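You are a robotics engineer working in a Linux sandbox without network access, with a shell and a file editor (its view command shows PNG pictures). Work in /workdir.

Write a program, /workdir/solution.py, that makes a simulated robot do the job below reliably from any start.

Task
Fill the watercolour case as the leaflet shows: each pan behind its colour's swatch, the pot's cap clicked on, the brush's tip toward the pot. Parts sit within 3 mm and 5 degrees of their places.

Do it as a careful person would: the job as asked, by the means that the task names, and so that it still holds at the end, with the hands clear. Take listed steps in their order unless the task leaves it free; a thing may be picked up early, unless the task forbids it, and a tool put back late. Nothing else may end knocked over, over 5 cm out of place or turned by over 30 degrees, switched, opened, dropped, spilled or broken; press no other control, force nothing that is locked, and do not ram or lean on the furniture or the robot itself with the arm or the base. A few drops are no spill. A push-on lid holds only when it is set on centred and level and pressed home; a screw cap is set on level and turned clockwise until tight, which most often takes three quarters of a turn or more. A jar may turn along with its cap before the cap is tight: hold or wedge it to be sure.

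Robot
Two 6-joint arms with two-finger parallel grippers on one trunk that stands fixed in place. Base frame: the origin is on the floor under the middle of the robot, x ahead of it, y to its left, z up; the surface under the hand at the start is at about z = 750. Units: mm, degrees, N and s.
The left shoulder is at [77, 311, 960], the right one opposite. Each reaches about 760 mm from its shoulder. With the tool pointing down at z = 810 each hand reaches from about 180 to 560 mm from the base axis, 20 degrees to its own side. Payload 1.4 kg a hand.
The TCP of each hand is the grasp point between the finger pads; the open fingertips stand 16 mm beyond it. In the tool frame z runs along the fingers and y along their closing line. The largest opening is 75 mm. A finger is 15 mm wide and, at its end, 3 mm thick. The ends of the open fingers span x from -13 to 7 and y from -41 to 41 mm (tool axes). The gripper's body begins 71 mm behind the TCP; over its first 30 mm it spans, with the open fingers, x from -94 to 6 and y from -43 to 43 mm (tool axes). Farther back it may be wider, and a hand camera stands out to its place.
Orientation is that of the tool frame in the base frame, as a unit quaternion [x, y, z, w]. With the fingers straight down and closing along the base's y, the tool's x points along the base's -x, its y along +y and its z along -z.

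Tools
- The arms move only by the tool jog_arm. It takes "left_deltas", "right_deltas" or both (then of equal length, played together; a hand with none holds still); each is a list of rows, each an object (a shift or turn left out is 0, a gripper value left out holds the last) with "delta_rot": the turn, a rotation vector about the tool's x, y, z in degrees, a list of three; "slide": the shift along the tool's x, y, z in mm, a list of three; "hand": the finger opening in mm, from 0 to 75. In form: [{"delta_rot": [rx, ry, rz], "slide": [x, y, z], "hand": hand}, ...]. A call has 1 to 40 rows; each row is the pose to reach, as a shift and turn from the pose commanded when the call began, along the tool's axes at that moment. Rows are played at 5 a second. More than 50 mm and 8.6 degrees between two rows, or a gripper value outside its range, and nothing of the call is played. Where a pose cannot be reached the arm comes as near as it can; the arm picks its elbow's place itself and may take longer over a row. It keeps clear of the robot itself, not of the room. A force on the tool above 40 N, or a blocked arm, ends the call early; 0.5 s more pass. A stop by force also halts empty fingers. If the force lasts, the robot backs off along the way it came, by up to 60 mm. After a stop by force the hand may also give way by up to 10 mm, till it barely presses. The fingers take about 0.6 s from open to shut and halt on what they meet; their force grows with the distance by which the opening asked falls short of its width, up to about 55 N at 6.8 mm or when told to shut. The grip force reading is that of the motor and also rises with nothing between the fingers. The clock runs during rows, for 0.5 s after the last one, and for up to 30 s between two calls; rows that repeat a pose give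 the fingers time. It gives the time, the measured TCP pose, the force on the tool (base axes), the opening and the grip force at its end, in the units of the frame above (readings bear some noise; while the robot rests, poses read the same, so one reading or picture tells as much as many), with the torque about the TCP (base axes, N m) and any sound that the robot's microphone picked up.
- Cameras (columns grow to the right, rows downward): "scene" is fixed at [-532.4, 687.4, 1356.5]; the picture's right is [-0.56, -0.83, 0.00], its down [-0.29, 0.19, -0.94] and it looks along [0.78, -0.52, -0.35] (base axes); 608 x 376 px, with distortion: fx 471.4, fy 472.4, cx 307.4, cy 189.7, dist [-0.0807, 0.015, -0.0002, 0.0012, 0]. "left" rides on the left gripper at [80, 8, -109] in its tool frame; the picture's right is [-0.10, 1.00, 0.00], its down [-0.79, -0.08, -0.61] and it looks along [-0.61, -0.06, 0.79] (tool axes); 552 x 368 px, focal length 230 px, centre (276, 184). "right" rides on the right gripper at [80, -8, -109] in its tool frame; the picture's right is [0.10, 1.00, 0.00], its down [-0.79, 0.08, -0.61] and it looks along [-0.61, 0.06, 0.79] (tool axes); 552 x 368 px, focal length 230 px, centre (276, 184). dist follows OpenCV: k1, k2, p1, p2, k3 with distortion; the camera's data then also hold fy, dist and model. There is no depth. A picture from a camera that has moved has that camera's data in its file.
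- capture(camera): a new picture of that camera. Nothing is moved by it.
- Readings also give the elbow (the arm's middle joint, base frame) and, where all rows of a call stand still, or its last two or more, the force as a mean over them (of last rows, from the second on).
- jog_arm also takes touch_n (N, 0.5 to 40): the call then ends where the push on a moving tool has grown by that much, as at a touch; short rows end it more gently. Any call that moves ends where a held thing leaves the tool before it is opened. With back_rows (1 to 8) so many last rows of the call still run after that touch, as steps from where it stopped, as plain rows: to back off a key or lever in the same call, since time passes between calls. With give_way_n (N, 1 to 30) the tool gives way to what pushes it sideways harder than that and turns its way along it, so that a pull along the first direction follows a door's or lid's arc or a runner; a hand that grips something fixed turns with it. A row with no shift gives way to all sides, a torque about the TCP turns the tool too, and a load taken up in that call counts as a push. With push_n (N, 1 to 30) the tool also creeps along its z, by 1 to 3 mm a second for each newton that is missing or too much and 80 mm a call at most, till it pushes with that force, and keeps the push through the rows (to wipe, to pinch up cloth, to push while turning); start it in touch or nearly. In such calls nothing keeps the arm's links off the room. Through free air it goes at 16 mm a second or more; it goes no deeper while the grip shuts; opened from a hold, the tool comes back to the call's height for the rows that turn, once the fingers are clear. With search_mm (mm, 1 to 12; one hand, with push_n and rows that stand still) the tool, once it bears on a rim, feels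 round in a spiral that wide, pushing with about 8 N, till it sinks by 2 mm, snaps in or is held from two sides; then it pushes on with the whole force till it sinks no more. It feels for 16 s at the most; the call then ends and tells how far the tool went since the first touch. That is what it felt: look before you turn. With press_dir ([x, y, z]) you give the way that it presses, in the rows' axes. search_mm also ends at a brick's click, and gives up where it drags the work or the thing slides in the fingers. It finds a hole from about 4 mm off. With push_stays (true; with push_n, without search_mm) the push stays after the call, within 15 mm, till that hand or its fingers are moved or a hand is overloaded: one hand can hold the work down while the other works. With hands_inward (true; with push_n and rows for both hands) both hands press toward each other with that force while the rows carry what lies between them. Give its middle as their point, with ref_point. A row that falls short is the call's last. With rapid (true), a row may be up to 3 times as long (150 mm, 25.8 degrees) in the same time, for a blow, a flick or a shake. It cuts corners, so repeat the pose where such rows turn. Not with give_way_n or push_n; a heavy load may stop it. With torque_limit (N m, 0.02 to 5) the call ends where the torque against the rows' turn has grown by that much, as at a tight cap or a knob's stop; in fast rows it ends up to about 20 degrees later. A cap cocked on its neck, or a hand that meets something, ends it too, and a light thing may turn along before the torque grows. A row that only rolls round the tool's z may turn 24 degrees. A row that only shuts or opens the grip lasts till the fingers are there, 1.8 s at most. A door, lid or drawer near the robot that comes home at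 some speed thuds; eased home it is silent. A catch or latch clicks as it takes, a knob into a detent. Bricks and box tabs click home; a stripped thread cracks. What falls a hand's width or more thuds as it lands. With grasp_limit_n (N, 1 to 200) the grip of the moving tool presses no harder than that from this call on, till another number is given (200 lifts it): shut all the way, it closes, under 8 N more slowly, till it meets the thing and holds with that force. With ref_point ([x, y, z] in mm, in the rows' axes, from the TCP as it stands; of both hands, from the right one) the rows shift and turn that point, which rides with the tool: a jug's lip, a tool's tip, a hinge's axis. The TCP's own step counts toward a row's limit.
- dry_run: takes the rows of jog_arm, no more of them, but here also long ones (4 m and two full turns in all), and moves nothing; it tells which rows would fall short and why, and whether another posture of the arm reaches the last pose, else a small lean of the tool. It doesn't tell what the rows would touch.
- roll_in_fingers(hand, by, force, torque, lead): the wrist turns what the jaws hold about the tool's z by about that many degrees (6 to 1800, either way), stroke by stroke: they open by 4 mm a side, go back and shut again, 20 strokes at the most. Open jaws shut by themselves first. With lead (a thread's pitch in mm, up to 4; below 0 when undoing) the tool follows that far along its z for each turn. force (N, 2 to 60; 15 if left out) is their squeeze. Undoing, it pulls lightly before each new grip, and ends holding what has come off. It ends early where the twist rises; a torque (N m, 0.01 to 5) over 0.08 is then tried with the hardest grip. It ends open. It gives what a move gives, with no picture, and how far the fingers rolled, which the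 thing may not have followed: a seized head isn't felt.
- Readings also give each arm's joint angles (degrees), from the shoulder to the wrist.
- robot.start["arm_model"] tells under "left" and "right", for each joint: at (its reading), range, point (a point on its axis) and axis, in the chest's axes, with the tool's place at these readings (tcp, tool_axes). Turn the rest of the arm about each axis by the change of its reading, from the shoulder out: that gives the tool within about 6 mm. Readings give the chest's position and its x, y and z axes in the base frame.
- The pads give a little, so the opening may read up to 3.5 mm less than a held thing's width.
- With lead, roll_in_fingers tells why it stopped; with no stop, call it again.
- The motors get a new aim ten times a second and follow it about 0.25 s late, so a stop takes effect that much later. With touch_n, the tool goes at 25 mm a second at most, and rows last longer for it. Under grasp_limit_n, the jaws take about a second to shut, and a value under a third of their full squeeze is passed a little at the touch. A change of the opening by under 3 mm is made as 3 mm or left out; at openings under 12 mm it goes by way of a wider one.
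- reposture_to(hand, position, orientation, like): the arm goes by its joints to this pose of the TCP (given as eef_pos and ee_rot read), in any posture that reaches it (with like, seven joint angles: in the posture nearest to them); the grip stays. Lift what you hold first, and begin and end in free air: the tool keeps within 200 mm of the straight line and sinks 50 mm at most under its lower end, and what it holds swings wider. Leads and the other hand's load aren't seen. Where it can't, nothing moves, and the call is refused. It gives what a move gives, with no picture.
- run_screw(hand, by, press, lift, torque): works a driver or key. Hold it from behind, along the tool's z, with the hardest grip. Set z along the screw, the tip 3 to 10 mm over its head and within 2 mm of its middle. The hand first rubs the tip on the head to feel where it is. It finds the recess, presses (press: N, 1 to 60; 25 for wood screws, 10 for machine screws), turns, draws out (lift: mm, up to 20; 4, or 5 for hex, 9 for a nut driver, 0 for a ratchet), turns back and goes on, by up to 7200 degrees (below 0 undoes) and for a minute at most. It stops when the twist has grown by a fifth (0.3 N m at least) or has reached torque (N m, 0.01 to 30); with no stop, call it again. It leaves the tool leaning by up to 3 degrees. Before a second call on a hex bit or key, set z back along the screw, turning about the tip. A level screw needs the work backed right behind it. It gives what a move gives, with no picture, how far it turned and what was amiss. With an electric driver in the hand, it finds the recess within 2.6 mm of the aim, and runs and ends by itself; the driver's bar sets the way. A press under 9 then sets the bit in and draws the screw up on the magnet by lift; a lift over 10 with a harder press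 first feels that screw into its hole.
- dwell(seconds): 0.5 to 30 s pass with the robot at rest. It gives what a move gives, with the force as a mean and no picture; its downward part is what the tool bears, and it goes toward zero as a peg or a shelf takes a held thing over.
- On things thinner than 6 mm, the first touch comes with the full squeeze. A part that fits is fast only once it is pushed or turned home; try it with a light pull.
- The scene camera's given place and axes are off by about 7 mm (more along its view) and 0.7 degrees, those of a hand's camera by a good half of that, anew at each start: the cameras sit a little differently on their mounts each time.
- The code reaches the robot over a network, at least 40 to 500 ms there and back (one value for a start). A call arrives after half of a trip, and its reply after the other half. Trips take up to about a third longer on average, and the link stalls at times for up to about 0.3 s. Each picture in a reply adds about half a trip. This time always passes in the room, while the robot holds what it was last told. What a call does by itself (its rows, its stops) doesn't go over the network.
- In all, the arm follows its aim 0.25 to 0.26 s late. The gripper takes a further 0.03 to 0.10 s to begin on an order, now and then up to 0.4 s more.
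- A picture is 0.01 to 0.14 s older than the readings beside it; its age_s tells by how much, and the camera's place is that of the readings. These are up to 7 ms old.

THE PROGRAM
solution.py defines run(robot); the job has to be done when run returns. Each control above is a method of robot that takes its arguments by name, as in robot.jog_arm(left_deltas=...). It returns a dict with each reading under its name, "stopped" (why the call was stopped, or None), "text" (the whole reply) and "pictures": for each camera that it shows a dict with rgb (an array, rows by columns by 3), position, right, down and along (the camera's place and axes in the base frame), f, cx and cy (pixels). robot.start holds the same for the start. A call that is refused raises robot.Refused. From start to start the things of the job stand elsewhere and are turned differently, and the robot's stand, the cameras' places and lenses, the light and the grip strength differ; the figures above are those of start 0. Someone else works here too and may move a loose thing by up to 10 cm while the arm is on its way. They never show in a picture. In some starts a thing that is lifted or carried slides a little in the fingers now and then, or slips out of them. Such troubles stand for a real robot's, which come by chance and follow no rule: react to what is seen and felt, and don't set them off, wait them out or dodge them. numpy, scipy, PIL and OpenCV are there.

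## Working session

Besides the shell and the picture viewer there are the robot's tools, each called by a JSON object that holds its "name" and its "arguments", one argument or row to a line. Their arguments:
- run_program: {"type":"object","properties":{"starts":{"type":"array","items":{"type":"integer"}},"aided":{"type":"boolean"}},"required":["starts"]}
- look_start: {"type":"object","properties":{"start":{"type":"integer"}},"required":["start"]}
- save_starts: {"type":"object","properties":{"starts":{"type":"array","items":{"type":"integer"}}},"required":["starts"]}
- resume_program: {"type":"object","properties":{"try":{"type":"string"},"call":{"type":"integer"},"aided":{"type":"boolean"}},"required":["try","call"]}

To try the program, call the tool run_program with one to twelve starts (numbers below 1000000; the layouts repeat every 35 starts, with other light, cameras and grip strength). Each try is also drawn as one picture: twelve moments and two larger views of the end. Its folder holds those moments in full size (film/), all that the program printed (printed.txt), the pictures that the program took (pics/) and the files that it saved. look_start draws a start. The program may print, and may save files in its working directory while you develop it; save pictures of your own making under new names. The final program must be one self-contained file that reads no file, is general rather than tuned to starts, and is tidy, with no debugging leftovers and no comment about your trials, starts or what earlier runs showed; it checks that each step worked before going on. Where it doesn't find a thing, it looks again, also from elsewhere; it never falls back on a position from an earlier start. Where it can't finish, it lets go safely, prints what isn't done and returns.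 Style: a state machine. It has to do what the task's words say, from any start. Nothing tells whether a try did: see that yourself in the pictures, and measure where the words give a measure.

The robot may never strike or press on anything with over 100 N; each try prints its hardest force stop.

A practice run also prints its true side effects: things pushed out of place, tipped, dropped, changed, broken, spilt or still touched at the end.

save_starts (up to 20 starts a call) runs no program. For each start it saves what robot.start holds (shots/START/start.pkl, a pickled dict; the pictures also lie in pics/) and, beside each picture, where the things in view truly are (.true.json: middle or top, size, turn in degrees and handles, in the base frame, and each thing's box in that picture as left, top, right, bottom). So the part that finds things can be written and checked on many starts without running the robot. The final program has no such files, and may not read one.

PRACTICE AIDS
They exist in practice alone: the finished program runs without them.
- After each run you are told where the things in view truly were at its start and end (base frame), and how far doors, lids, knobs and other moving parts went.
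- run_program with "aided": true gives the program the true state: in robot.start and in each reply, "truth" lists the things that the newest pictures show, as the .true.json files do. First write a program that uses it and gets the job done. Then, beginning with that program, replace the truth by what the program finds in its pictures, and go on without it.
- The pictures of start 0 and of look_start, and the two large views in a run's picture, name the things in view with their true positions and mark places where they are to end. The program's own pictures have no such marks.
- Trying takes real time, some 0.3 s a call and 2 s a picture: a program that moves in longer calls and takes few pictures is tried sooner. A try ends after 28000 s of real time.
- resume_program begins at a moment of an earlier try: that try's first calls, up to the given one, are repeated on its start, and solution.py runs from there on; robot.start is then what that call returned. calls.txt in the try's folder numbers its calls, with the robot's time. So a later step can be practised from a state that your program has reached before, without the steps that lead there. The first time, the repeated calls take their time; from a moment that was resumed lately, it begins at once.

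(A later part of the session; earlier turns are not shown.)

View /workdir/tmp/a.png

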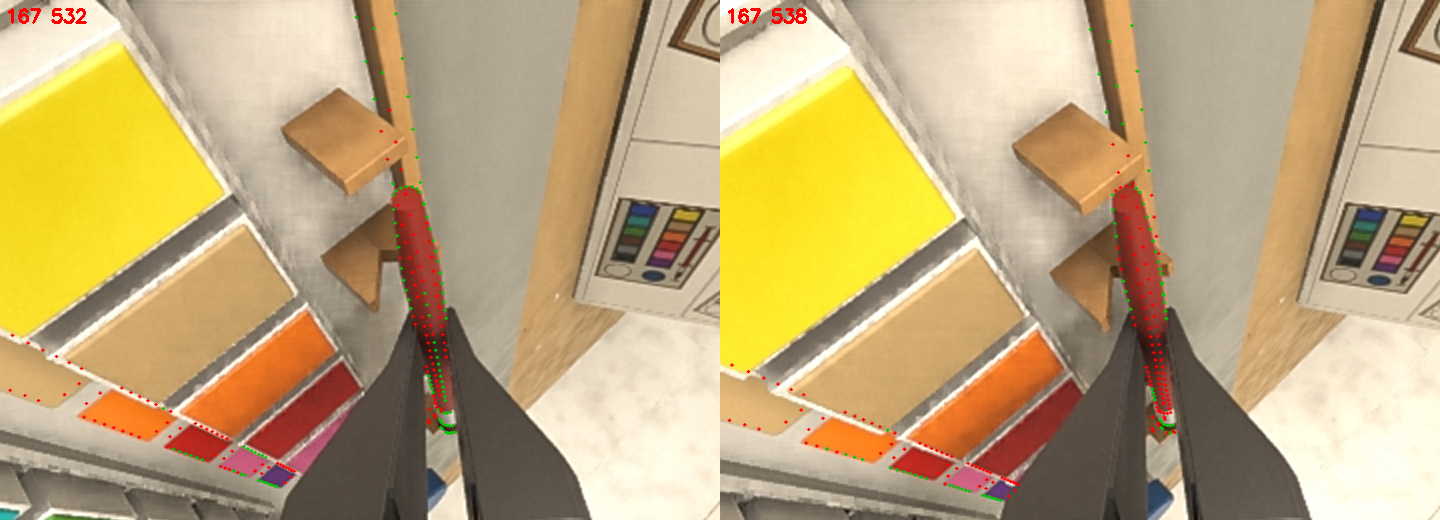

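```bash
cd /workdir && wc -l src/*.py && cat build.sh && cat src/f_job.py
```

```text
   129 src/a_geometry.py
   219 src/b_vision.py
   506 src/c_models.py
   194 src/d_arm.py
   325 src/e_world.py
   519 src/f_job.py
   123 src/z_dev.py
  2015 total
#!/bin/sh
# build.sh final | build.sh 'OPT.update(...)'
cd /workdir
cat src/a_geometry.py src/b_vision.py src/c_models.py src/d_arm.py src/e_world.py src/f_job.py > solution.py
if [ "$1" != final ]; then cat src/z_dev.py >> solution.py; echo "$1" >> solution.py; fi
python -m py_compile solution.py


# ---------------------------------------------------------------- the job

class State(enum.Enum):
    SURVEY = enum.auto()      # calibrate the arms, find the case and the parts
    CHOOSE = enum.auto()      # take up the leaflet's next step
    SEARCH = enum.auto()      # look for a part whose place is not known
    PLAN = enum.auto()        # choose arm, grip and destination
    PICK = enum.auto()
    SET_ASIDE = enum.auto()   # lay the part on the table, for another grip or the other arm
    PUT = enum.auto()         # steer the part into its place
    CHECK = enum.auto()       # see that it sits there
    PRESS = enum.auto()       # click the cap on
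    REVIEW = enum.auto()      # see that all parts still sit in their places
    RECOVER = enum.auto()
    FINISH = enum.auto()
    DONE = enum.auto()


Plan = namedtuple("Plan", "cost arm grip opening pick_stance put_stance spare")
Margin = namedtuple("Margin", "room spare")   # between the hand and other things, and to the joints' limits

HOVER = 27                    # height of a carried part above the case's floor
BACK_OFF = pose(-Z * 45)
MOST_LEAN = 49
AMPLE, SCANT = Margin(0.5, 6.5), Margin(-1.5, 2)
MOST_TRIES, MOST_TROUBLES, MOST_REVIEWS = 16, 12, 3


def within(miss, limits):
    return (np.abs(miss) < limits).all()


class Job:
    def __init__(self, robot):
        self.arms = [Arm(robot, "left"), Arm(robot, "right")]
        self.world = World()
        self.place = self.thing = self.way = self.first_hold = self.slipped_hold = None
        self.last_seen, self.blocked, self.clicked = {}, [], False
        self.tries, self.troubles, self.reviews = Counter(), 0, 0

    def run(self):
        state = State.SURVEY
        while state is not State.DONE:
            state = self.step(state)
        missing = [place.name for place in PLACES if not self.world.seated(place)]
        print("Not done: " + ", ".join(missing) if missing else "The case is filled.")

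    def step(self, state):
        try:
            return getattr(self, state.name.lower())()
        except (Trouble, ValueError, cv2.error) as trouble:
            print(f"{state.name.lower()}: {trouble}")
            self.troubles += 1
            if state is State.FINISH:
                return State.DONE
            return State.RECOVER if self.troubles < MOST_TROUBLES else State.FINISH

    # ---- looking and moving

    def look(self):
        view = self.arm.capture()
        view.anchored = self.world.anchor(self.arm, view)
        return view

    def travel(self, T, opening=None):
        held = self.world.held
        self.arm.travel(T, self.world.headroom, 25 if held else 45, None if held else opening)

    def park(self):
        arm = self.arm
        if not arm.parked:
            self.travel(pose(arm.points[0] * (X + Y) + (230, arm.side * 90, 950)) @ leaning(0))
            arm.parked = True

    def use(self, arm):
        if arm is not self.arm:
            self.park()
            self.arm = arm

    def nearest_arm(self, point):
        return min(self.arms, key=lambda arm: np.linalg.norm(arm.points[1] - point))

    def aim(self, point, away, bearing):
        """Points the hand at a spot, from that far and about that way. Tells whether it could."""
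        for swing, pitch in sorted(itertools.product((0, -20, 20, -40, 40), (10, 18, 26, 34, 42)),
                                   key=lambda option: abs(option[0]) + option[1]):
            T = pose(point) @ turn(Z * (bearing + swing)) @ leaning(pitch) @ pose(-Z * away)
            if self.arm.solve(T)[1] > 4:
                self.travel(T, 75)
                return True
        return False

    def find_case(self):
        """Looks about until the case shows, and gives that view."""
        arm = self.arm
        spots = [(x, arm.side * y, 760) for x, y in ((500, 20), (480, 180), (400, 0), (580, 120), (460, -120))]
        for spot in ([] if self.world.case is None else [self.world.case[:3, 3]]) + spots:
            if self.aim(spot, 160, -arm.side * 15):
                if not arm.measured:
                    arm.measure_mount()
                view = self.look() if arm.measured else None
                if view and view.anchored:
                    return view
        return None

    # ---- finding things

    def survey(self):
        for arm in self.arms:
            self.use(arm)
            view = self.find_case()
            if not view:
                print("the case is not to be seen")
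                return State.FINISH
            arm.cast = arm.cast * colour_cast(view, self.world.case)
            for x, y, away, bearing in ((-30, 60, 110, -45), (-20, 90, 100, 10), (-45, 240, 150, -35),
                                        (-40, 270, 130, 35), (70, 250, 120, 0)):
                if self.aim(apply(self.world.case, (x, arm.side * y, 0)), away, arm.side * bearing):
                    view = self.look()
                    if view.anchored or arm.practised:
                        self.world.notice(view)
        return State.CHOOSE

    def choose(self):
        world, self.troubles = self.world, 0
        for place in PLACES:
            ready = place is not CAP_PLACE or world.seated(POT_PLACE) and not self.clicked
            if ready and not world.seated(place) and self.tries[place.name] < MOST_TRIES:
                self.place, self.thing = place, world.thing_for(place)
                self.tries[place.name] += 1
                if not self.thing:
                    return State.SEARCH
                self.thing.shape = place.shape
                return State.PLAN
        return State.REVIEW

    def lose(self, T):
        """Forgets the part, which is to be sought around a pose."""
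        self.last_seen[self.place.name] = T[:3, 3] * (X + Y) + Z * self.world.height(0)
        self.world.things.remove(self.thing)

    def search(self):
        world, name = self.world, self.place.name
        spots = [apply(world.case, (x, y, 0)) for y in (300, 150, 0, -150, -300) for x in (-110, 60)]
        if name in self.last_seen:
            last = self.last_seen[name]
            spots = [last, last] + sorted(spots, key=lambda spot: np.linalg.norm(spot - last))
        for count, spot in enumerate(spots, self.tries[name]):
            self.use(self.nearest_arm(spot))
            views = []
            for bearing in (-25, 25):
                if self.aim(spot, 125, self.arm.side * (bearing - 12 * (count % 3))):
                    views.append(self.look())
                    world.notice(views[-1])
                    if world.thing_for(self.place):
                        return State.CHOOSE
            if len(views) == 2 and distance(views[0].camera, views[1].camera) > 30:
                world.discover(views, self.place.shape)
                if world.thing_for(self.place):
                    return State.CHOOSE
        self.tries[name] += 3
        return State.CHOOSE

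    # ---- planning

    def destination(self):
        """The part's pose in its place."""
        world = self.world
        if self.place is CAP_PLACE:
            return raised(levelled(world.seated(POT_PLACE).pose, world.height(0)), self.place.seat[2, 3])
        return world.case @ self.place.seat

    def stance(self, arm, T, grip, opening, margin=SCANT):
        """The cost and the turn of the part at pose T with which an arm best has that grip on it."""
        options, rise = [], max(15, self.world.height(HOVER) - T[2, 3])
        for stance in self.thing.shape.symmetries:
            tool = T @ stance @ grip.pose
            lean, heel_down = 180 - tilt(tool), np.arcsin(np.clip(tool[2, 0], -1, 1)) / RAD
            if lean > MOST_LEAN or heel_down > self.thing.shape.most_heel_down or any(
                    within(gap(tool, failed), (8, 8, 8, 16, 16, 16)) for failed in self.blocked):
                continue
            spare = arm.solve(tool)[1]
            if spare > margin.spare:
                spare = min(spare, arm.solve(raised(tool, rise))[1], arm.solve(tool @ BACK_OFF)[1])
            if spare > margin.spare:
                room = self.world.clearance(tool, opening, self.thing)
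                if room > margin.room:
                    options.append((max(0, 11 - spare) / 3 + max(0, 3 - room) / 2 + lean / 60, stance))
        return min(options, key=lambda option: option[0], default=None)

    def best_plan(self, grips, source, spare, margin):
        """The best way to take the part from a pose to its place, or to a spare spot."""
        plans, goal = [], self.destination() if spare is None else spare
        for grip, arm in itertools.product(sorted(grips, key=lambda grip: grip.cost), self.arms):
            if any(plan.cost < grip.cost for plan in plans):
                break
            put = self.stance(arm, goal, grip, grip.width, margin._replace(room=SCANT.room))
            for play in self.thing.shape.plays if put else ():
                pick = self.stance(arm, source, grip, grip.width + play, margin)
                if pick:
                    cost = grip.cost + pick[0] + put[0] + (14 - play) / 8
                    plans.append(Plan(cost, arm, grip, grip.width + play, pick[1], put[1], spare))
        return min(plans, key=lambda plan: plan.cost, default=None)

    def plans(self, margin):
        """Ways to go on with the part, the best first: straight to its place, by a spare spot, or by turning it."""
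        thing, shape, spares = self.thing, self.thing.shape, self.world.spare_poses(self.thing, self.place)
        if not thing.tumbled:
            fitting = [grip for grip in shape.grips() if grip.width == shape.width]
            yield self.best_plan(fitting, thing.pose, None, margin)
            for spare in spares[:4]:
                if self.best_plan(fitting, spare, None, margin):
                    yield self.best_plan(shape.grips(), thing.pose, spare, margin)
        if tilt(thing.pose) > 8:
            grips = [grip for grip in shape.turning_grips()
                     if any(self.stance(arm, thing.pose, grip, grip.width, margin) for arm in self.arms)]
            for T in shape.turning_poses():
                for spare in spares[:2] + spares[-1:] if tilt(T) < tilt(thing.pose) + 10 else ():
                    yield self.best_plan(grips, thing.pose, raised(spare @ T, -underside(shape, T)), margin)

    def plan(self):
        self.way = next((plan for margin in (AMPLE, SCANT) for plan in self.plans(margin) if plan), None)
        if self.way:
            return State.PICK
        print(f"no way to take the {self.place.name}")
        self.blocked.clear()
        self.lose(self.thing.pose)
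        self.tries[self.place.name] += 2
        return State.CHOOSE

    # ---- picking

    def grasp_pose(self):
        return self.thing.pose @ self.way.pick_stance @ self.way.grip.pose

    def relocate(self, view):
        """Measures the part where it was last seen. Tells whether it is still there."""
        thing = self.thing
        for search in (12, 24):
            if thing.tumbled:
                pivot = pose(apply(thing.pose, thing.shape.middle))
                result = best_fit(fit([view], thing.shape.contour, thing.pose, TUMBLED, reach, pivot=pivot)
                                  for reach in (0, search))
            else:
                result = self.world.settle(view, thing.shape, thing.pose, search)
            if result.quality > (0.45 if thing.tumbled or thing.shape is BRUSH else 0.6) and result.support > 0.3:
                thing.pose = result.pose
                return True
        return False

    def pick(self):
        thing, plan, world = self.thing, self.way, self.world
        self.use(plan.arm)
        arm = self.arm
        self.travel(self.grasp_pose() @ BACK_OFF, max(plan.opening, 50))
        view = self.look()
        world.notice(view)
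        if not self.relocate(view):
            self.lose(thing.pose)
            return State.CHOOSE
        thing.pose = thing.shape.right_way_up(view, thing.pose)
        if (world.thing_for(self.place) is not thing or arm.solve(self.grasp_pose())[1] < 0
                or world.clearance(self.grasp_pose(), plan.opening, thing) < -3):
            return State.CHOOSE
        arm.move(self.grasp_pose() @ pose(-Z * 16), 20, plan.opening)
        failure = self.grasp()
        if failure:
            self.lose(thing.pose)
            raise Trouble(failure)
        world.held, world.hold = thing, inverse(arm.tool) @ thing.pose @ plan.pick_stance
        world.hold[1, 3] = 0
        self.first_hold, self.slipped_hold, arm.heard_snap = world.hold, world.hold, False
        self.blocked.clear()
        if not thing.tumbled:
            self.measure_hold(self.look())
        arm.lift(max(15, world.height(HOVER) - underside(thing.shape, thing.pose)))
        return State.PUT if plan.spare is None else State.SET_ASIDE

    def grasp(self):
        """Brings the fingers round the part by sight and shuts them. Tells what went wrong, if anything."""
        arm = self.arm
        for gain in (1, 0.7, 0.7, 0):
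            if not self.relocate(self.look()):
                return "the part has gone"
            miss = untwist(inverse(arm.tool) @ self.grasp_pose())
            if not gain or within(miss, (2, 1.5, 1.5, 2, 3, 2)):
                break
            arm.move(arm.tool @ twist(gain * miss))
        if miss[2] > 2.8:
            self.blocked.append(self.grasp_pose())
            return "something is in the fingers' way"
        arm.shut(self.thing.shape.squeeze)
        return None if self.grips() else "the fingers did not close on the part"

    def grips(self):
        return abs(self.arm.opening - self.way.grip.width + 1) < 4

    def measure_hold(self, view):
        """Measures how the part sits in the fingers, in which it may slide and swing."""
        def attempt(hold, swing, slack, search):
            guess = pinch @ turn(Y * swing) @ inverse(pinch) @ view.tool @ hold
            return locate([view], shape, guess, slack, search=search, reaches=(6, 4, 3, 2, 2)[not search:],
                          pivot=pinch, screens=screens)

        shape, (up_x, _, up_z) = self.thing.shape, view.tool[2, :3]
        pinch = view.tool @ pose(FINGERTIP - 4 * Z, rotation(Y * np.arctan2(up_x, up_z) / RAD))
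        screens = View.hand if shape is BRUSH else lambda view: []
        best, latest = (attempt(hold, 0, IN_HAND, 0) for hold in (self.first_hold, self.slipped_hold))
        rough = best_fit(attempt(self.slipped_hold, swing, SLIPPED, 16) for swing in (0, 7, -7, 16, -16))
        slipped = best_fit([rough] + [attempt(inverse(view.tool) @ rough.pose, swing, SLIPPED, 0) for swing in (4, -4)])
        if latest.score > best.score + 0.04:
            best = latest
        if slipped.score > best.score + 0.07 and slipped.quality > best.quality + 0.12:
            best, self.slipped_hold = slipped, inverse(view.tool) @ slipped.pose
        if best.quality < (0.4 if isinstance(shape, Round) else 0.5):
            raise Trouble("the part does not show between the fingers")
        self.world.hold = inverse(view.tool) @ best.pose

    # ---- putting

    def let_go(self):
        arm, world = self.arm, self.world
        self.thing.pose = arm.tool @ world.hold @ inverse(self.way.put_stance)
        world.held = None
        arm.open(arm.opening + (3.2 if self.thing.is_like(PAN) else 7))
        arm.lift(18, 6)
        arm.move(arm.tool @ pose(-Z * 20), 20, max(50, self.way.grip.width + 20))

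    def set_aside(self):
        arm, world, thing, plan = self.arm, self.world, self.thing, self.way
        spots = [] if plan.spare is None else [plan.spare]
        for spot in spots + world.spare_poses(thing, self.place) + [thing.pose]:
            put = self.stance(arm, spot, plan.grip, plan.grip.width)
            if put:
                break
        self.way = plan._replace(put_stance=put[1] if put else plan.pick_stance)
        tool = spot @ self.way.put_stance @ plan.grip.pose
        sag = underside(thing.shape, spot) - underside(thing.shape, alike(thing.shape, tool @ world.hold, spot))
        tool, turned = raised(tool, sag - 0.5), thing.tumbled or tilt(spot) > 8
        self.travel(raised(tool, 25))
        self.look()
        arm.move(tool, 6)
        self.let_go()
        if turned:
            thing.pose = thing.shape.at_rest(spot)
        if not thing.tumbled and (turned or not self.relocate(self.look())):
            self.lose(thing.pose)
        return State.CHOOSE

    def miss(self, goal):
        """How the held part is seen to be off a pose."""
        view = self.look()
        if not view.anchored:
            raise Trouble("the case is not where it was")
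        self.measure_hold(view)
        return gap(goal, self.arm.tool @ self.world.hold)

    def steer(self, goal):
        """Brings the held part to a pose in free air, by sight."""
        target, tolerance = goal, np.array([0.7, 0.7, 2.4, 2, 2, 1.2])
        for _ in range(5):
            self.arm.move(target @ inverse(self.world.hold), 8)
            miss = self.miss(goal)
            if within(miss, tolerance):
                return
            target = nudged(goal, miss * np.where(np.abs(miss) < tolerance / 2, 1, 0.3))

    def lower(self, aim, goal):
        """Lowers the held part for as long as it sinks. Gives how it is then off its place, None if it is in."""
        shape, height = self.thing.shape, np.inf
        for _ in range(3):
            self.arm.move(raised(aim, 0.8) @ inverse(self.world.hold), 5)
            miss = self.miss(goal)
            if within(miss, (2.5, 2.5, 0.65 * shape.rim, 4, 4, 3)) or shape is CAP and self.arm.heard_snap:
                return None
            if miss[2] > height - 1 or np.hypot(*miss[3:5]) > 3:
                break
            height = miss[2]
        return miss

    def put(self):
        world, shape = self.world, self.thing.shape
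        goal, case = self.destination() @ self.way.put_stance, world.case
        above = raised(goal, max(shape.rim + 10, world.height(HOVER) - goal[2, 3]))
        self.travel(above @ inverse(world.hold))
        self.miss(above)
        if world.case is not case:
            return State.RECOVER
        aim = goal
        for _ in range(3):
            if not self.holds_as_planned():
                raise Trouble("the part has slipped in the fingers")
            self.steer(raised(aim, shape.rim + 3))
            miss = self.lower(aim, goal)
            if miss is None:
                self.let_go()
                return State.PRESS if shape is CAP else State.CHECK
            # The side that has caught stands higher. A cap has to go toward it, other parts away from it.
            high_side = np.cross(Z, miss[3:]) / max(np.hypot(*miss[3:5]), 4)
            aim = pose(high_side * (0.5 if shape is CAP else -1)) @ aim
        raise Trouble("the part does not go in")

    def holds_as_planned(self):
        return within(untwist(self.way.grip.pose @ self.world.hold), (12, 5, 7, 8, 15, 8))

    def sits(self, thing, place, views):
        """Measures a part as if it sat in its place, and as if it lay askew. Tells whether it sits there."""
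        def attempt(guess, slack):
            return locate(views, thing.shape, guess, slack, search=8, screens=self.world.screens(thing))

        seat = alike(thing.shape, self.world.case @ place.seat, thing.pose)
        guesses = [thing.pose] + [raised(seat, 2.5) @ turn(7 * axis) for axis in (X, -X, Y, -Y)]
        best = likelier(thing.shape, attempt(seat, SEATED), best_fit(attempt(T, ASKEW) for T in guesses), 0.06)
        if best.quality < 0.6 or best.support < 0.25:
            return False
        thing.pose = best.pose
        leeway = (4.2 if place is BRUSH_PLACE else 2.6, 2.6, 2.6)     # the brush has play between its stops
        return np.linalg.norm(departure(thing.shape, best.pose, seat) @ seat[:3, :3] / leeway, axis=1).max() < 1

    def confirm(self, thing, place, views):
        """Tells whether a part sits in its place, looking from more sides if it does not seem to."""
        views = [view for view in views if view.anchored]
        if views and self.sits(thing, place, views):
            return True
        spot, views = apply(self.world.case, place.seat[:3, 3]), []
        self.use(self.nearest_arm(spot))
        for bearing in (-30, 15):
            if self.aim(spot, 80, self.arm.side * bearing):
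                views = [view for view in views + [self.look()] if view.anchored]
                if views and self.sits(thing, place, views):
                    return True
        return False

    def check(self):
        views = [] if self.place is BRUSH_PLACE else [self.look()]
        self.thing.place = self.place if self.confirm(self.thing, self.place, views) else None
        return State.CHOOSE

    def press_pose(self):
        """The tool's pose with its shut fingers on the cap, as upright as the arm well reaches."""
        top, options = pose(apply(self.destination(), Z * (CAP.height + 2))), []
        for pitch, yaw in itertools.product(range(6, 40, 2), range(-45, 46, 15)):
            tool = top @ turn(Z * yaw) @ leaning(pitch) @ pose((-FINGER_FRONT, 0, -FINGERTIP[2]))
            spare = min(self.arm.solve(T)[1] for T in (tool, raised(tool, 30)))
            if spare > 2:
                options.append((pitch + abs(yaw) / 30 + 3 * max(0, 6 - spare), tool))
        if not options:
            raise Trouble("the cap is out of reach")
        return min(options, key=lambda option: option[0])[1]

    def press(self):
        arm, cap = self.arm, self.thing
        if not self.relocate(self.look()) and not arm.heard_snap:
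            return State.CHOOSE
        miss = gap(self.destination(), alike(CAP, cap.pose, self.destination()))
        if not arm.heard_snap and within(miss, (3, 3, 4.5, 6, 6, 180)):
            tool = self.press_pose()
            self.travel(raised(tool, 20), 0)
            self.look()
            arm.move(raised(tool, 3))
            for force in (8, 14, 20, 25, 30, 38):
                arm.push_down(force)
                if arm.heard_snap or np.hypot(*gap(tool, arm.tool)[:2]) > 7:
                    break
            arm.lift(30)
            arm.move(arm.tool @ pose(-Z * 20), 20, 60)
        if not arm.heard_snap:
            return State.CHOOSE
        self.clicked, cap.place = True, CAP_PLACE
        return State.CHECK

    # ---- ending

    def review(self):
        world, views = self.world, []
        for arm in sorted(self.arms, key=lambda arm: arm is not self.arm):
            self.use(arm)
            if self.aim(apply(world.case, (15, arm.side * 50, 0)), 120, -arm.side * 10):
                views.append(self.look())
        hidden = POT_PLACE if world.seated(CAP_PLACE) else None
        amiss = [thing for thing in world.things
                 if thing.place and thing.place is not hidden and not self.confirm(thing, thing.place, views)]
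        for thing in amiss:
            thing.place = None
        self.reviews += 1
        return State.CHOOSE if amiss and self.reviews < MOST_REVIEWS else State.FINISH

    def recover(self):
        arm, world = self.arm, self.world
        if world.held and not self.grips():
            self.lose(arm.tool @ world.hold)
            world.held = None
        if not world.held and arm.gripping:
            arm.open(min(75, arm.opening + 4))
        arm.lift(30, least_spare=3)
        if not all(arm.measured for arm in self.arms):
            return State.SURVEY
        if not world.held:
            return State.PRESS if self.place is CAP_PLACE and arm.heard_snap and not self.clicked else State.CHOOSE
        self.tries[self.place.name] += 1
        if self.way.spare is None and self.holds_as_planned() and self.tries[self.place.name] % 3 and self.find_case():
            put = self.stance(arm, self.destination(), self.way.grip, self.way.grip.width)
            if put:
                self.way = self.way._replace(put_stance=put[1])
                return State.PUT
        return State.SET_ASIDE

    def finish(self):
        if self.world.held:
            self.set_aside()
        self.park()
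        return State.DONE


def run(robot):
    Job(robot).run()
```

```bash
cd /workdir && cat src/a_geometry.py src/b_vision.py
```

```text
"""Fills the watercolour case: twelve pans, the water pot, its cap and the brush.

The hand cameras do all the measuring. Each arm is calibrated against the case
as it works, and every part is steered into its place by sight.

Units are mm and degrees; poses are 4 x 4 matrices. The case's frame lies in the
middle of its floor, x away from the robot, y to the left.
"""
import enum
import functools
import itertools
from collections import Counter, namedtuple

import cv2
import numpy as np
from scipy.ndimage import gaussian_filter1d
from scipy.optimize import least_squares, linear_sum_assignment
from scipy.spatial import ConvexHull
from scipy.spatial.transform import Rotation

RAD = np.pi / 180
X, Y, Z = np.eye(3)


# ---------------------------------------------------------------- geometry

def unit(v):
    v = np.asarray(v, float)
    return v / (np.linalg.norm(v, axis=-1, keepdims=True) + 1e-12)


def rotation(vector):
    return cv2.Rodrigues(np.asarray(vector, float) * RAD)[0]


def pose(position=(0, 0, 0), axes=np.eye(3)):
    T = np.eye(4)
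    T[:3, :3], T[:3, 3] = axes, position
    return T


def turn(vector):
    return pose(axes=rotation(vector))


def inverse(T):
    return np.linalg.inv(T)


def apply(T, points):
    return np.asarray(points, float) @ T[:3, :3].T + T[:3, 3]


def twist(x):
    """The pose of a shift x[:3] and a rotation vector x[3:]."""
    return pose(x[:3], rotation(x[3:]))


def untwist(T):
    return np.r_[T[:3, 3], Rotation.from_matrix(T[:3, :3]).as_rotvec() / RAD]


def gap(A, B):
    """The shift and turn from A to B, along the world's axes."""
    return untwist(pose(B[:3, 3] - A[:3, 3], B[:3, :3] @ A[:3, :3].T))


def nudged(T, x):
    """The pose whose `gap` from T is x."""
    return pose(T[:3, 3] + x[:3], rotation(x[3:]) @ T[:3, :3])


def distance(A, B):
    return np.linalg.norm(A[:3, 3] - B[:3, 3])


def raised(T, height):
    return pose(Z * height) @ T


def heading(T):
    return np.arctan2(T[1, 0], T[0, 0]) / RAD


def tilt(T):
    return np.arccos(np.clip(T[2, 2], -1, 1)) / RAD


def levelled(T, height=None):
    x, y, z = T[:3, 3]
    return pose((x, y, z if height is None else height), rotation(Z * heading(T)))


def leaning(pitch):
    """Tool axes with the camera toward -x and the fingers pitched toward +x."""
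    return turn(Y * (180 - pitch))


class Solid:
    """A convex body, which hides things and is kept clear of."""

    def __init__(self, corners, spacing=6):
        self.corners = np.asarray(corners, float)
        hull = ConvexHull(self.corners)
        planes = np.unique(hull.equations.round(5), axis=0)
        self.normals, self.offsets = planes[:, :3], planes[:, 3]
        links = {pair for face in hull.simplices for pair in itertools.combinations(sorted(face), 2)}
        ends = [self.corners[list(pair)] for pair in links]
        self.skin = np.vstack([np.linspace(a, b, 2 + int(np.linalg.norm(b - a) / spacing)) for a, b in ends])

    def clearance(self, points):
        return (points @ self.normals.T + self.offsets).max(axis=1)

    def hides(self, eye, points, margin):
        rays = points - eye
        rate = rays @ self.normals.T + 1e-9
        crossing = (margin - self.normals @ eye - self.offsets) / rate
        enter = np.where(rate < 0, crossing, 0).max(axis=1)
        leave = np.where(rate > 0, crossing, 1).min(axis=1)
        return (enter < leave) & (enter < 1 - (2 + 2 * margin) / np.linalg.norm(rays, axis=1))


def box(xs, ys, zs, spacing=6):
    return Solid(list(itertools.product(xs, ys, zs)), spacing)


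def drum(radius, height, x=0, y=0):
    angles = np.arange(0, 360, 30) * RAD
    return Solid([(x + radius * np.cos(a), y + radius * np.sin(a), z) for a in angles for z in (0, height)], 15)


# ---------------------------------------------------------------- edges in pictures

BRIGHTER, DARKER, ANY = (1, 1, 1), (-1, -1, -1), (0, 0, 0)
Fit = namedtuple("Fit", "pose quality support score")


def edge(points, along, outward, change, weight=1.0, sure=True, rim=0.0, play=0.15):
    """Rows of edge samples. `change` is how the colour goes on crossing outward, `rim` the width of a
    thin bright band that begins there, `play` how far the true edge may be from the model's.
    `sure` samples always show, so they tell how good a fit is."""
    rows = np.empty((len(points), 16))
    rows[:, 0:3], rows[:, 3:6], rows[:, 6:9] = points, along, outward
    rows[:, 9:12], rows[:, 12:16] = unit(change), (weight, sure, rim, play)
    return rows


def line(a, b, count, outward, *look, **options):
    a, b = np.asarray(a, float), np.asarray(b, float)
    shares = (np.arange(count)[:, None] + 0.5) / count
    return edge(a + shares * (b - a), unit(b - a), outward, *look, **options)


def rectangle(centre, half_x, half_y, spacing, *look, **options):
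    sides = []
    for out, along, depth, half in ((X, Y, half_x, half_y - 1.5), (Y, X, half_y, half_x - 1.5)):
        for sign in (1, -1):
            middle = np.asarray(centre) + sign * depth * out
            count = max(2, round(2 * half / spacing))
            sides.append(line(middle - half * along, middle + half * along, count, sign * out, *look, **options))
    return np.vstack(sides)


def circle(centre, radius, *look, facing=None, outward=None, count=40, **options):
    """A level circle, or the half of it that faces a direction."""
    angles = np.arange(count) * 2 * np.pi / count
    radial = np.c_[np.cos(angles), np.sin(angles), np.zeros(count)]
    if facing is not None:
        radial = radial[radial @ unit(facing * (X + Y)) > 0.15]
    return edge(np.asarray(centre) + radius * radial, np.cross(Z, radial),
                radial if outward is None else outward, *look, **options)


def flanks(eye, lower, upper, count, *look, **options):
    """The two outlines of a round body along z, between two (radius, z) rings."""
    (r0, z0), (r1, z1) = lower, upper
    away = max(np.hypot(*eye[:2]), r0 + r1)
    swing = np.arccos(np.clip((r0 + (r1 - r0) * (eye[2] - z0) / (z1 - z0)) / away, -0.9, 0.9))
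    angles = np.arctan2(eye[1], eye[0]) + np.array([swing, -swing])
    radial = np.c_[np.cos(angles), np.sin(angles), np.zeros(2)]
    return np.vstack([line(r0 * d + z0 * Z, r1 * d + z1 * Z, count, d, *look, **options) for d in radial])


def evened(edges, eye):
    """Samples that crowd together in the picture count for less."""
    spacing = np.linalg.norm(np.cross(edges[:, 3:6], unit(edges[:, :3] - eye)), axis=1, keepdims=True)
    return np.c_[edges[:, :12], edges[:, 12:14] * spacing ** 0.75, edges[:, 14:]]


def moved(T, edges):
    R = T[:3, :3].T
    return np.c_[apply(T, edges[:, :3]), edges[:, 3:6] @ R, edges[:, 6:9] @ R, edges[:, 9:]]


class View:
    """A hand camera's picture, with the poses of the camera and the tool."""

    def __init__(self, picture, cast, tool, mount, opening):
        self.image = cv2.GaussianBlur((picture["rgb"] / cast).astype(np.float32), (0, 0), 0.6)
        self.focal = picture["f"]
        self.centre = np.array([picture["cx"], picture["cy"]]) - 0.5
        self.tool, self.mount, self.opening = tool, mount, opening
        self.anchored = False

    @property
    def camera(self):
        return self.tool @ self.mount

    def hand(self):
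        return [(self.tool @ T, solid) for T, solid in hand_solids(self.opening)]

    def pixels(self, local):
        return self.focal * local[..., :2] / np.maximum(local[..., 2:], 5) + self.centre

    def project(self, points):
        return self.pixels(apply(inverse(self.camera), points))

    def rays(self, pixels):
        return unit(np.c_[(pixels - self.centre) / self.focal, np.ones(len(pixels))]) @ self.camera[:3, :3].T

    def on_plane(self, pixels, height):
        rays, eye = self.rays(pixels), self.camera[:3, 3]
        return eye + rays * (height - eye[2]) / np.minimum(rays[:, 2:], -0.05)

    def shows(self, points, screens, margin=0.8):
        """Which points lie in the picture and behind none of the screens."""
        seen = (np.abs(self.project(points) - self.centre) < self.centre - 4).all(axis=1)
        for T, solid in screens:
            back = inverse(T)
            seen[seen] = ~solid.hides(apply(back, self.camera[:3, 3]), apply(back, points[seen]), margin)
        return seen

    def sample(self, pixels):
        return cv2.remap(self.image, pixels.astype(np.float32), None, cv2.INTER_LINEAR,
                         borderMode=cv2.BORDER_REPLICATE)

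    def grain(self):
        """The direction across the edge at each pixel, as the cosine and sine of twice its angle."""
        slope = (cv2.Sobel(self.image, -1, 1, 0) + 1j * cv2.Sobel(self.image, -1, 0, 1)) / 8
        field = np.square(slope).sum(axis=2) / (np.square(np.abs(slope)).sum(axis=2) + 12)
        return cv2.GaussianBlur(np.dstack([field.real, field.imag]).astype(np.float32), (0, 0), 1.2)

    def profiles(self, edges, steps):
        """For each edge sample: its pixel, its normal in the picture, the pixels to a mm along that,
        and how much the colour changes in the expected way at each step along it."""
        spots = self.project(edges[:, :3])
        along = unit(self.project(edges[:, :3] + 0.1 * edges[:, 3:6]) - spots)
        normals = along[:, ::-1] * (-1, 1)
        scale = 10 * ((self.project(edges[:, :3] + 0.1 * edges[:, 6:9]) - spots) * normals).sum(axis=1)
        normals *= np.where(scale < 0, -1, 1)[:, None]
        track = spots[:, None] + steps[:, None] * normals[:, None]
        rise = sum(self.sample(track + k * along[:, None] + normals[:, None] / 2)
                   - self.sample(track + k * along[:, None] - normals[:, None] / 2) for k in (-1, 0, 1)) / 3
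        change = edges[:, 9:12]
        return spots, normals, np.abs(scale), np.where(
            change.any(axis=1)[:, None], np.einsum("nsc,nc->ns", rise, change), np.linalg.norm(rise, axis=2))

    def vote(self, edges, reach):
        """Like `match`, but with one shift in the picture for all samples."""
        spots, normals, _, rise = self.profiles(edges, np.arange(-reach, reach + 1.0))
        gain = np.sqrt(np.clip(gaussian_filter1d(rise, 1), 0, 60)) * edges[:, 12:13]
        shifts = np.array([shift for shift in itertools.product(range(-reach, reach + 1), repeat=2)
                           if np.hypot(*shift) <= reach])
        scores = np.take_along_axis(gain, np.round(normals @ shifts.T).astype(int) + reach, axis=1).sum(axis=0)
        best = (scores * (1 - 0.1 * np.hypot(*shifts.T) / reach)).argmax()
        return normals, spots + shifts[best], np.full(len(edges), 20)

    def match(self, edges, reach):
        """For each edge sample: its normal in the picture, the best edge along it, and its strength."""
        steps = np.arange(-reach - 0.5, reach + 5.5, 0.5)
        spots, normals, scale, rise = self.profiles(edges, steps)
        before, here, after, steps = rise[:, :-2], rise[:, 1:-1], rise[:, 2:], steps[1:-1]
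        peaks = (here >= before) & (here > after) & (here > 6) & (steps <= reach)
        scores = peaks * np.sqrt(np.abs(here)) * np.exp(-0.5 * (steps / reach) ** 2)
        best = np.arange(len(edges)), scores.argmax(axis=1)
        a, b, c = before[best], here[best], after[best]
        offsets = steps[best[1]] + np.clip(0.25 * (a - c) / np.minimum(a - 2 * b + c, -1e-6), -1, 1)
        strength = b * peaks[best]

        # Blur pushes a thin rim's two edges apart, the weaker one the farther.
        widths, beyond = edges[:, 14:15] * scale[:, None], steps - offsets[:, None]
        fall = np.maximum(-here, 0) * ((widths > 0) & (beyond > 0) & (beyond < widths + 3.5))
        excess = (fall ** 3 * (beyond - widths)).sum(axis=1) / ((fall ** 3).sum(axis=1) + 1e-6)
        excess = np.minimum(excess, np.maximum(3 - widths[:, 0], 0.3))
        offsets += excess * fall.max(axis=1) / (fall.max(axis=1) + strength + 1e-6)
        return normals, spots + offsets[:, None] * normals, strength


def fit(views, edges_from, guess, slack, search=0, reaches=(4, 3, 2, 2), pivot=None, screens=View.hand):
    """The pose near `guess` at which a model's edges lie on those in the pictures.

    `slack` holds the standard deviations about the guess, along and about the axes of `pivot` (the
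    guess's own, if none is given). The model is first sought as a whole, within `search` pixels."""
    pivot = guess if pivot is None else pivot
    stiffness = np.diag(1 / np.square(np.asarray(slack, float)))
    T, models = guess, []
    for view in views:
        edges = edges_from(view, apply(inverse(T), view.camera[:3, 3]))
        seen = view.shows(apply(T, edges[:, :3]), screens(view))
        if seen.sum() > 5:
            models.append((view, edges[seen], edges[:, 13].sum()))
    if not models:
        return Fit(guess, 0.0, 0.0, 0.0)
    for find, reach in [(View.vote, search)] * (search > 0) + [(View.match, reach) for reach in reaches]:
        matches = [find(view, moved(T, edges), reach) for view, edges, _ in models]
        scale = np.clip(reach / 4, 0.4, 2)
        for _ in range(3):
            offset = untwist(inverse(pivot) @ T @ inverse(guess) @ pivot)
            normal, pull, agreeing, score = stiffness.copy(), stiffness @ offset, 0, 0
            for (view, edges, _), (normals, targets, strength) in zip(models, matches):
                points, to_camera = apply(inverse(pivot) @ T, edges[:, :3]), inverse(view.camera) @ pivot
                local = apply(to_camera, points)
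                errors = ((view.pixels(local) - targets) * normals).sum(axis=1)
                depth = np.maximum(local[:, 2:], 5)
                slope = np.c_[normals, -(normals * local[:, :2]).sum(axis=1) / depth[:, 0]] * view.focal / depth
                slope = slope @ to_camera[:3, :3]
                slope = np.c_[slope, np.cross(points, slope) * RAD]
                play = edges[:, 15] * view.focal / depth[:, 0]
                weights = edges[:, 12] ** 2 * np.minimum(strength / 20, 1) / (scale ** 2 + play ** 2 + errors ** 2) / 4
                normal += slope.T @ (slope * weights[:, None])
                pull += slope.T @ (errors * weights)
                agreeing += edges[(strength > 0) & (np.abs(errors) < np.hypot(0.7, play)), 13].sum()
                score += edges[:, 12] @ (np.minimum(strength / 20, 1) / (1 + errors ** 2 / (0.5 + play ** 2)))
            T = pivot @ twist(-np.linalg.solve(normal, pull)) @ inverse(pivot) @ T
    in_sight = sum(edges[:, 13].sum() for _, edges, _ in models)
    return Fit(twist(untwist(T)), agreeing / max(in_sight, 1), agreeing / max(count for _, _, count in models),
               score / sum(edges[:, 12].sum() for _, edges, _ in models))


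def scan(views, edges_from, poses, reach):
    """The poses, each shifted level by up to `reach` to where its edges run with the pictures' grain, best first."""
    steps, found = np.arange(-reach, reach, 3.0), []
    shifts = np.array(list(itertools.product(steps, steps, [0])))
    for T in poses:
        scores = np.zeros(len(shifts))
        for view in views:
            edges = moved(T, edges_from(view, apply(inverse(T), view.camera[:3, 3])))[::2]
            pixels = view.project(edges[:, :3] + shifts[:, None]).astype(np.float32)
            x, y = view.profiles(edges, np.zeros(1))[1].T
            scores += np.einsum("snc,cn,n->s", cv2.remap(view.grain, pixels, None, cv2.INTER_NEAREST),
                                [x * x - y * y, 2 * x * y], edges[:, 12] / edges[:, 12].sum())
        found.append((scores.max(), pose(shifts[scores.argmax()]) @ T))
    return [T for _, T in sorted(found, key=lambda option: -option[0])]


def best_fit(results):
    return max(results, key=lambda result: result.score)
```

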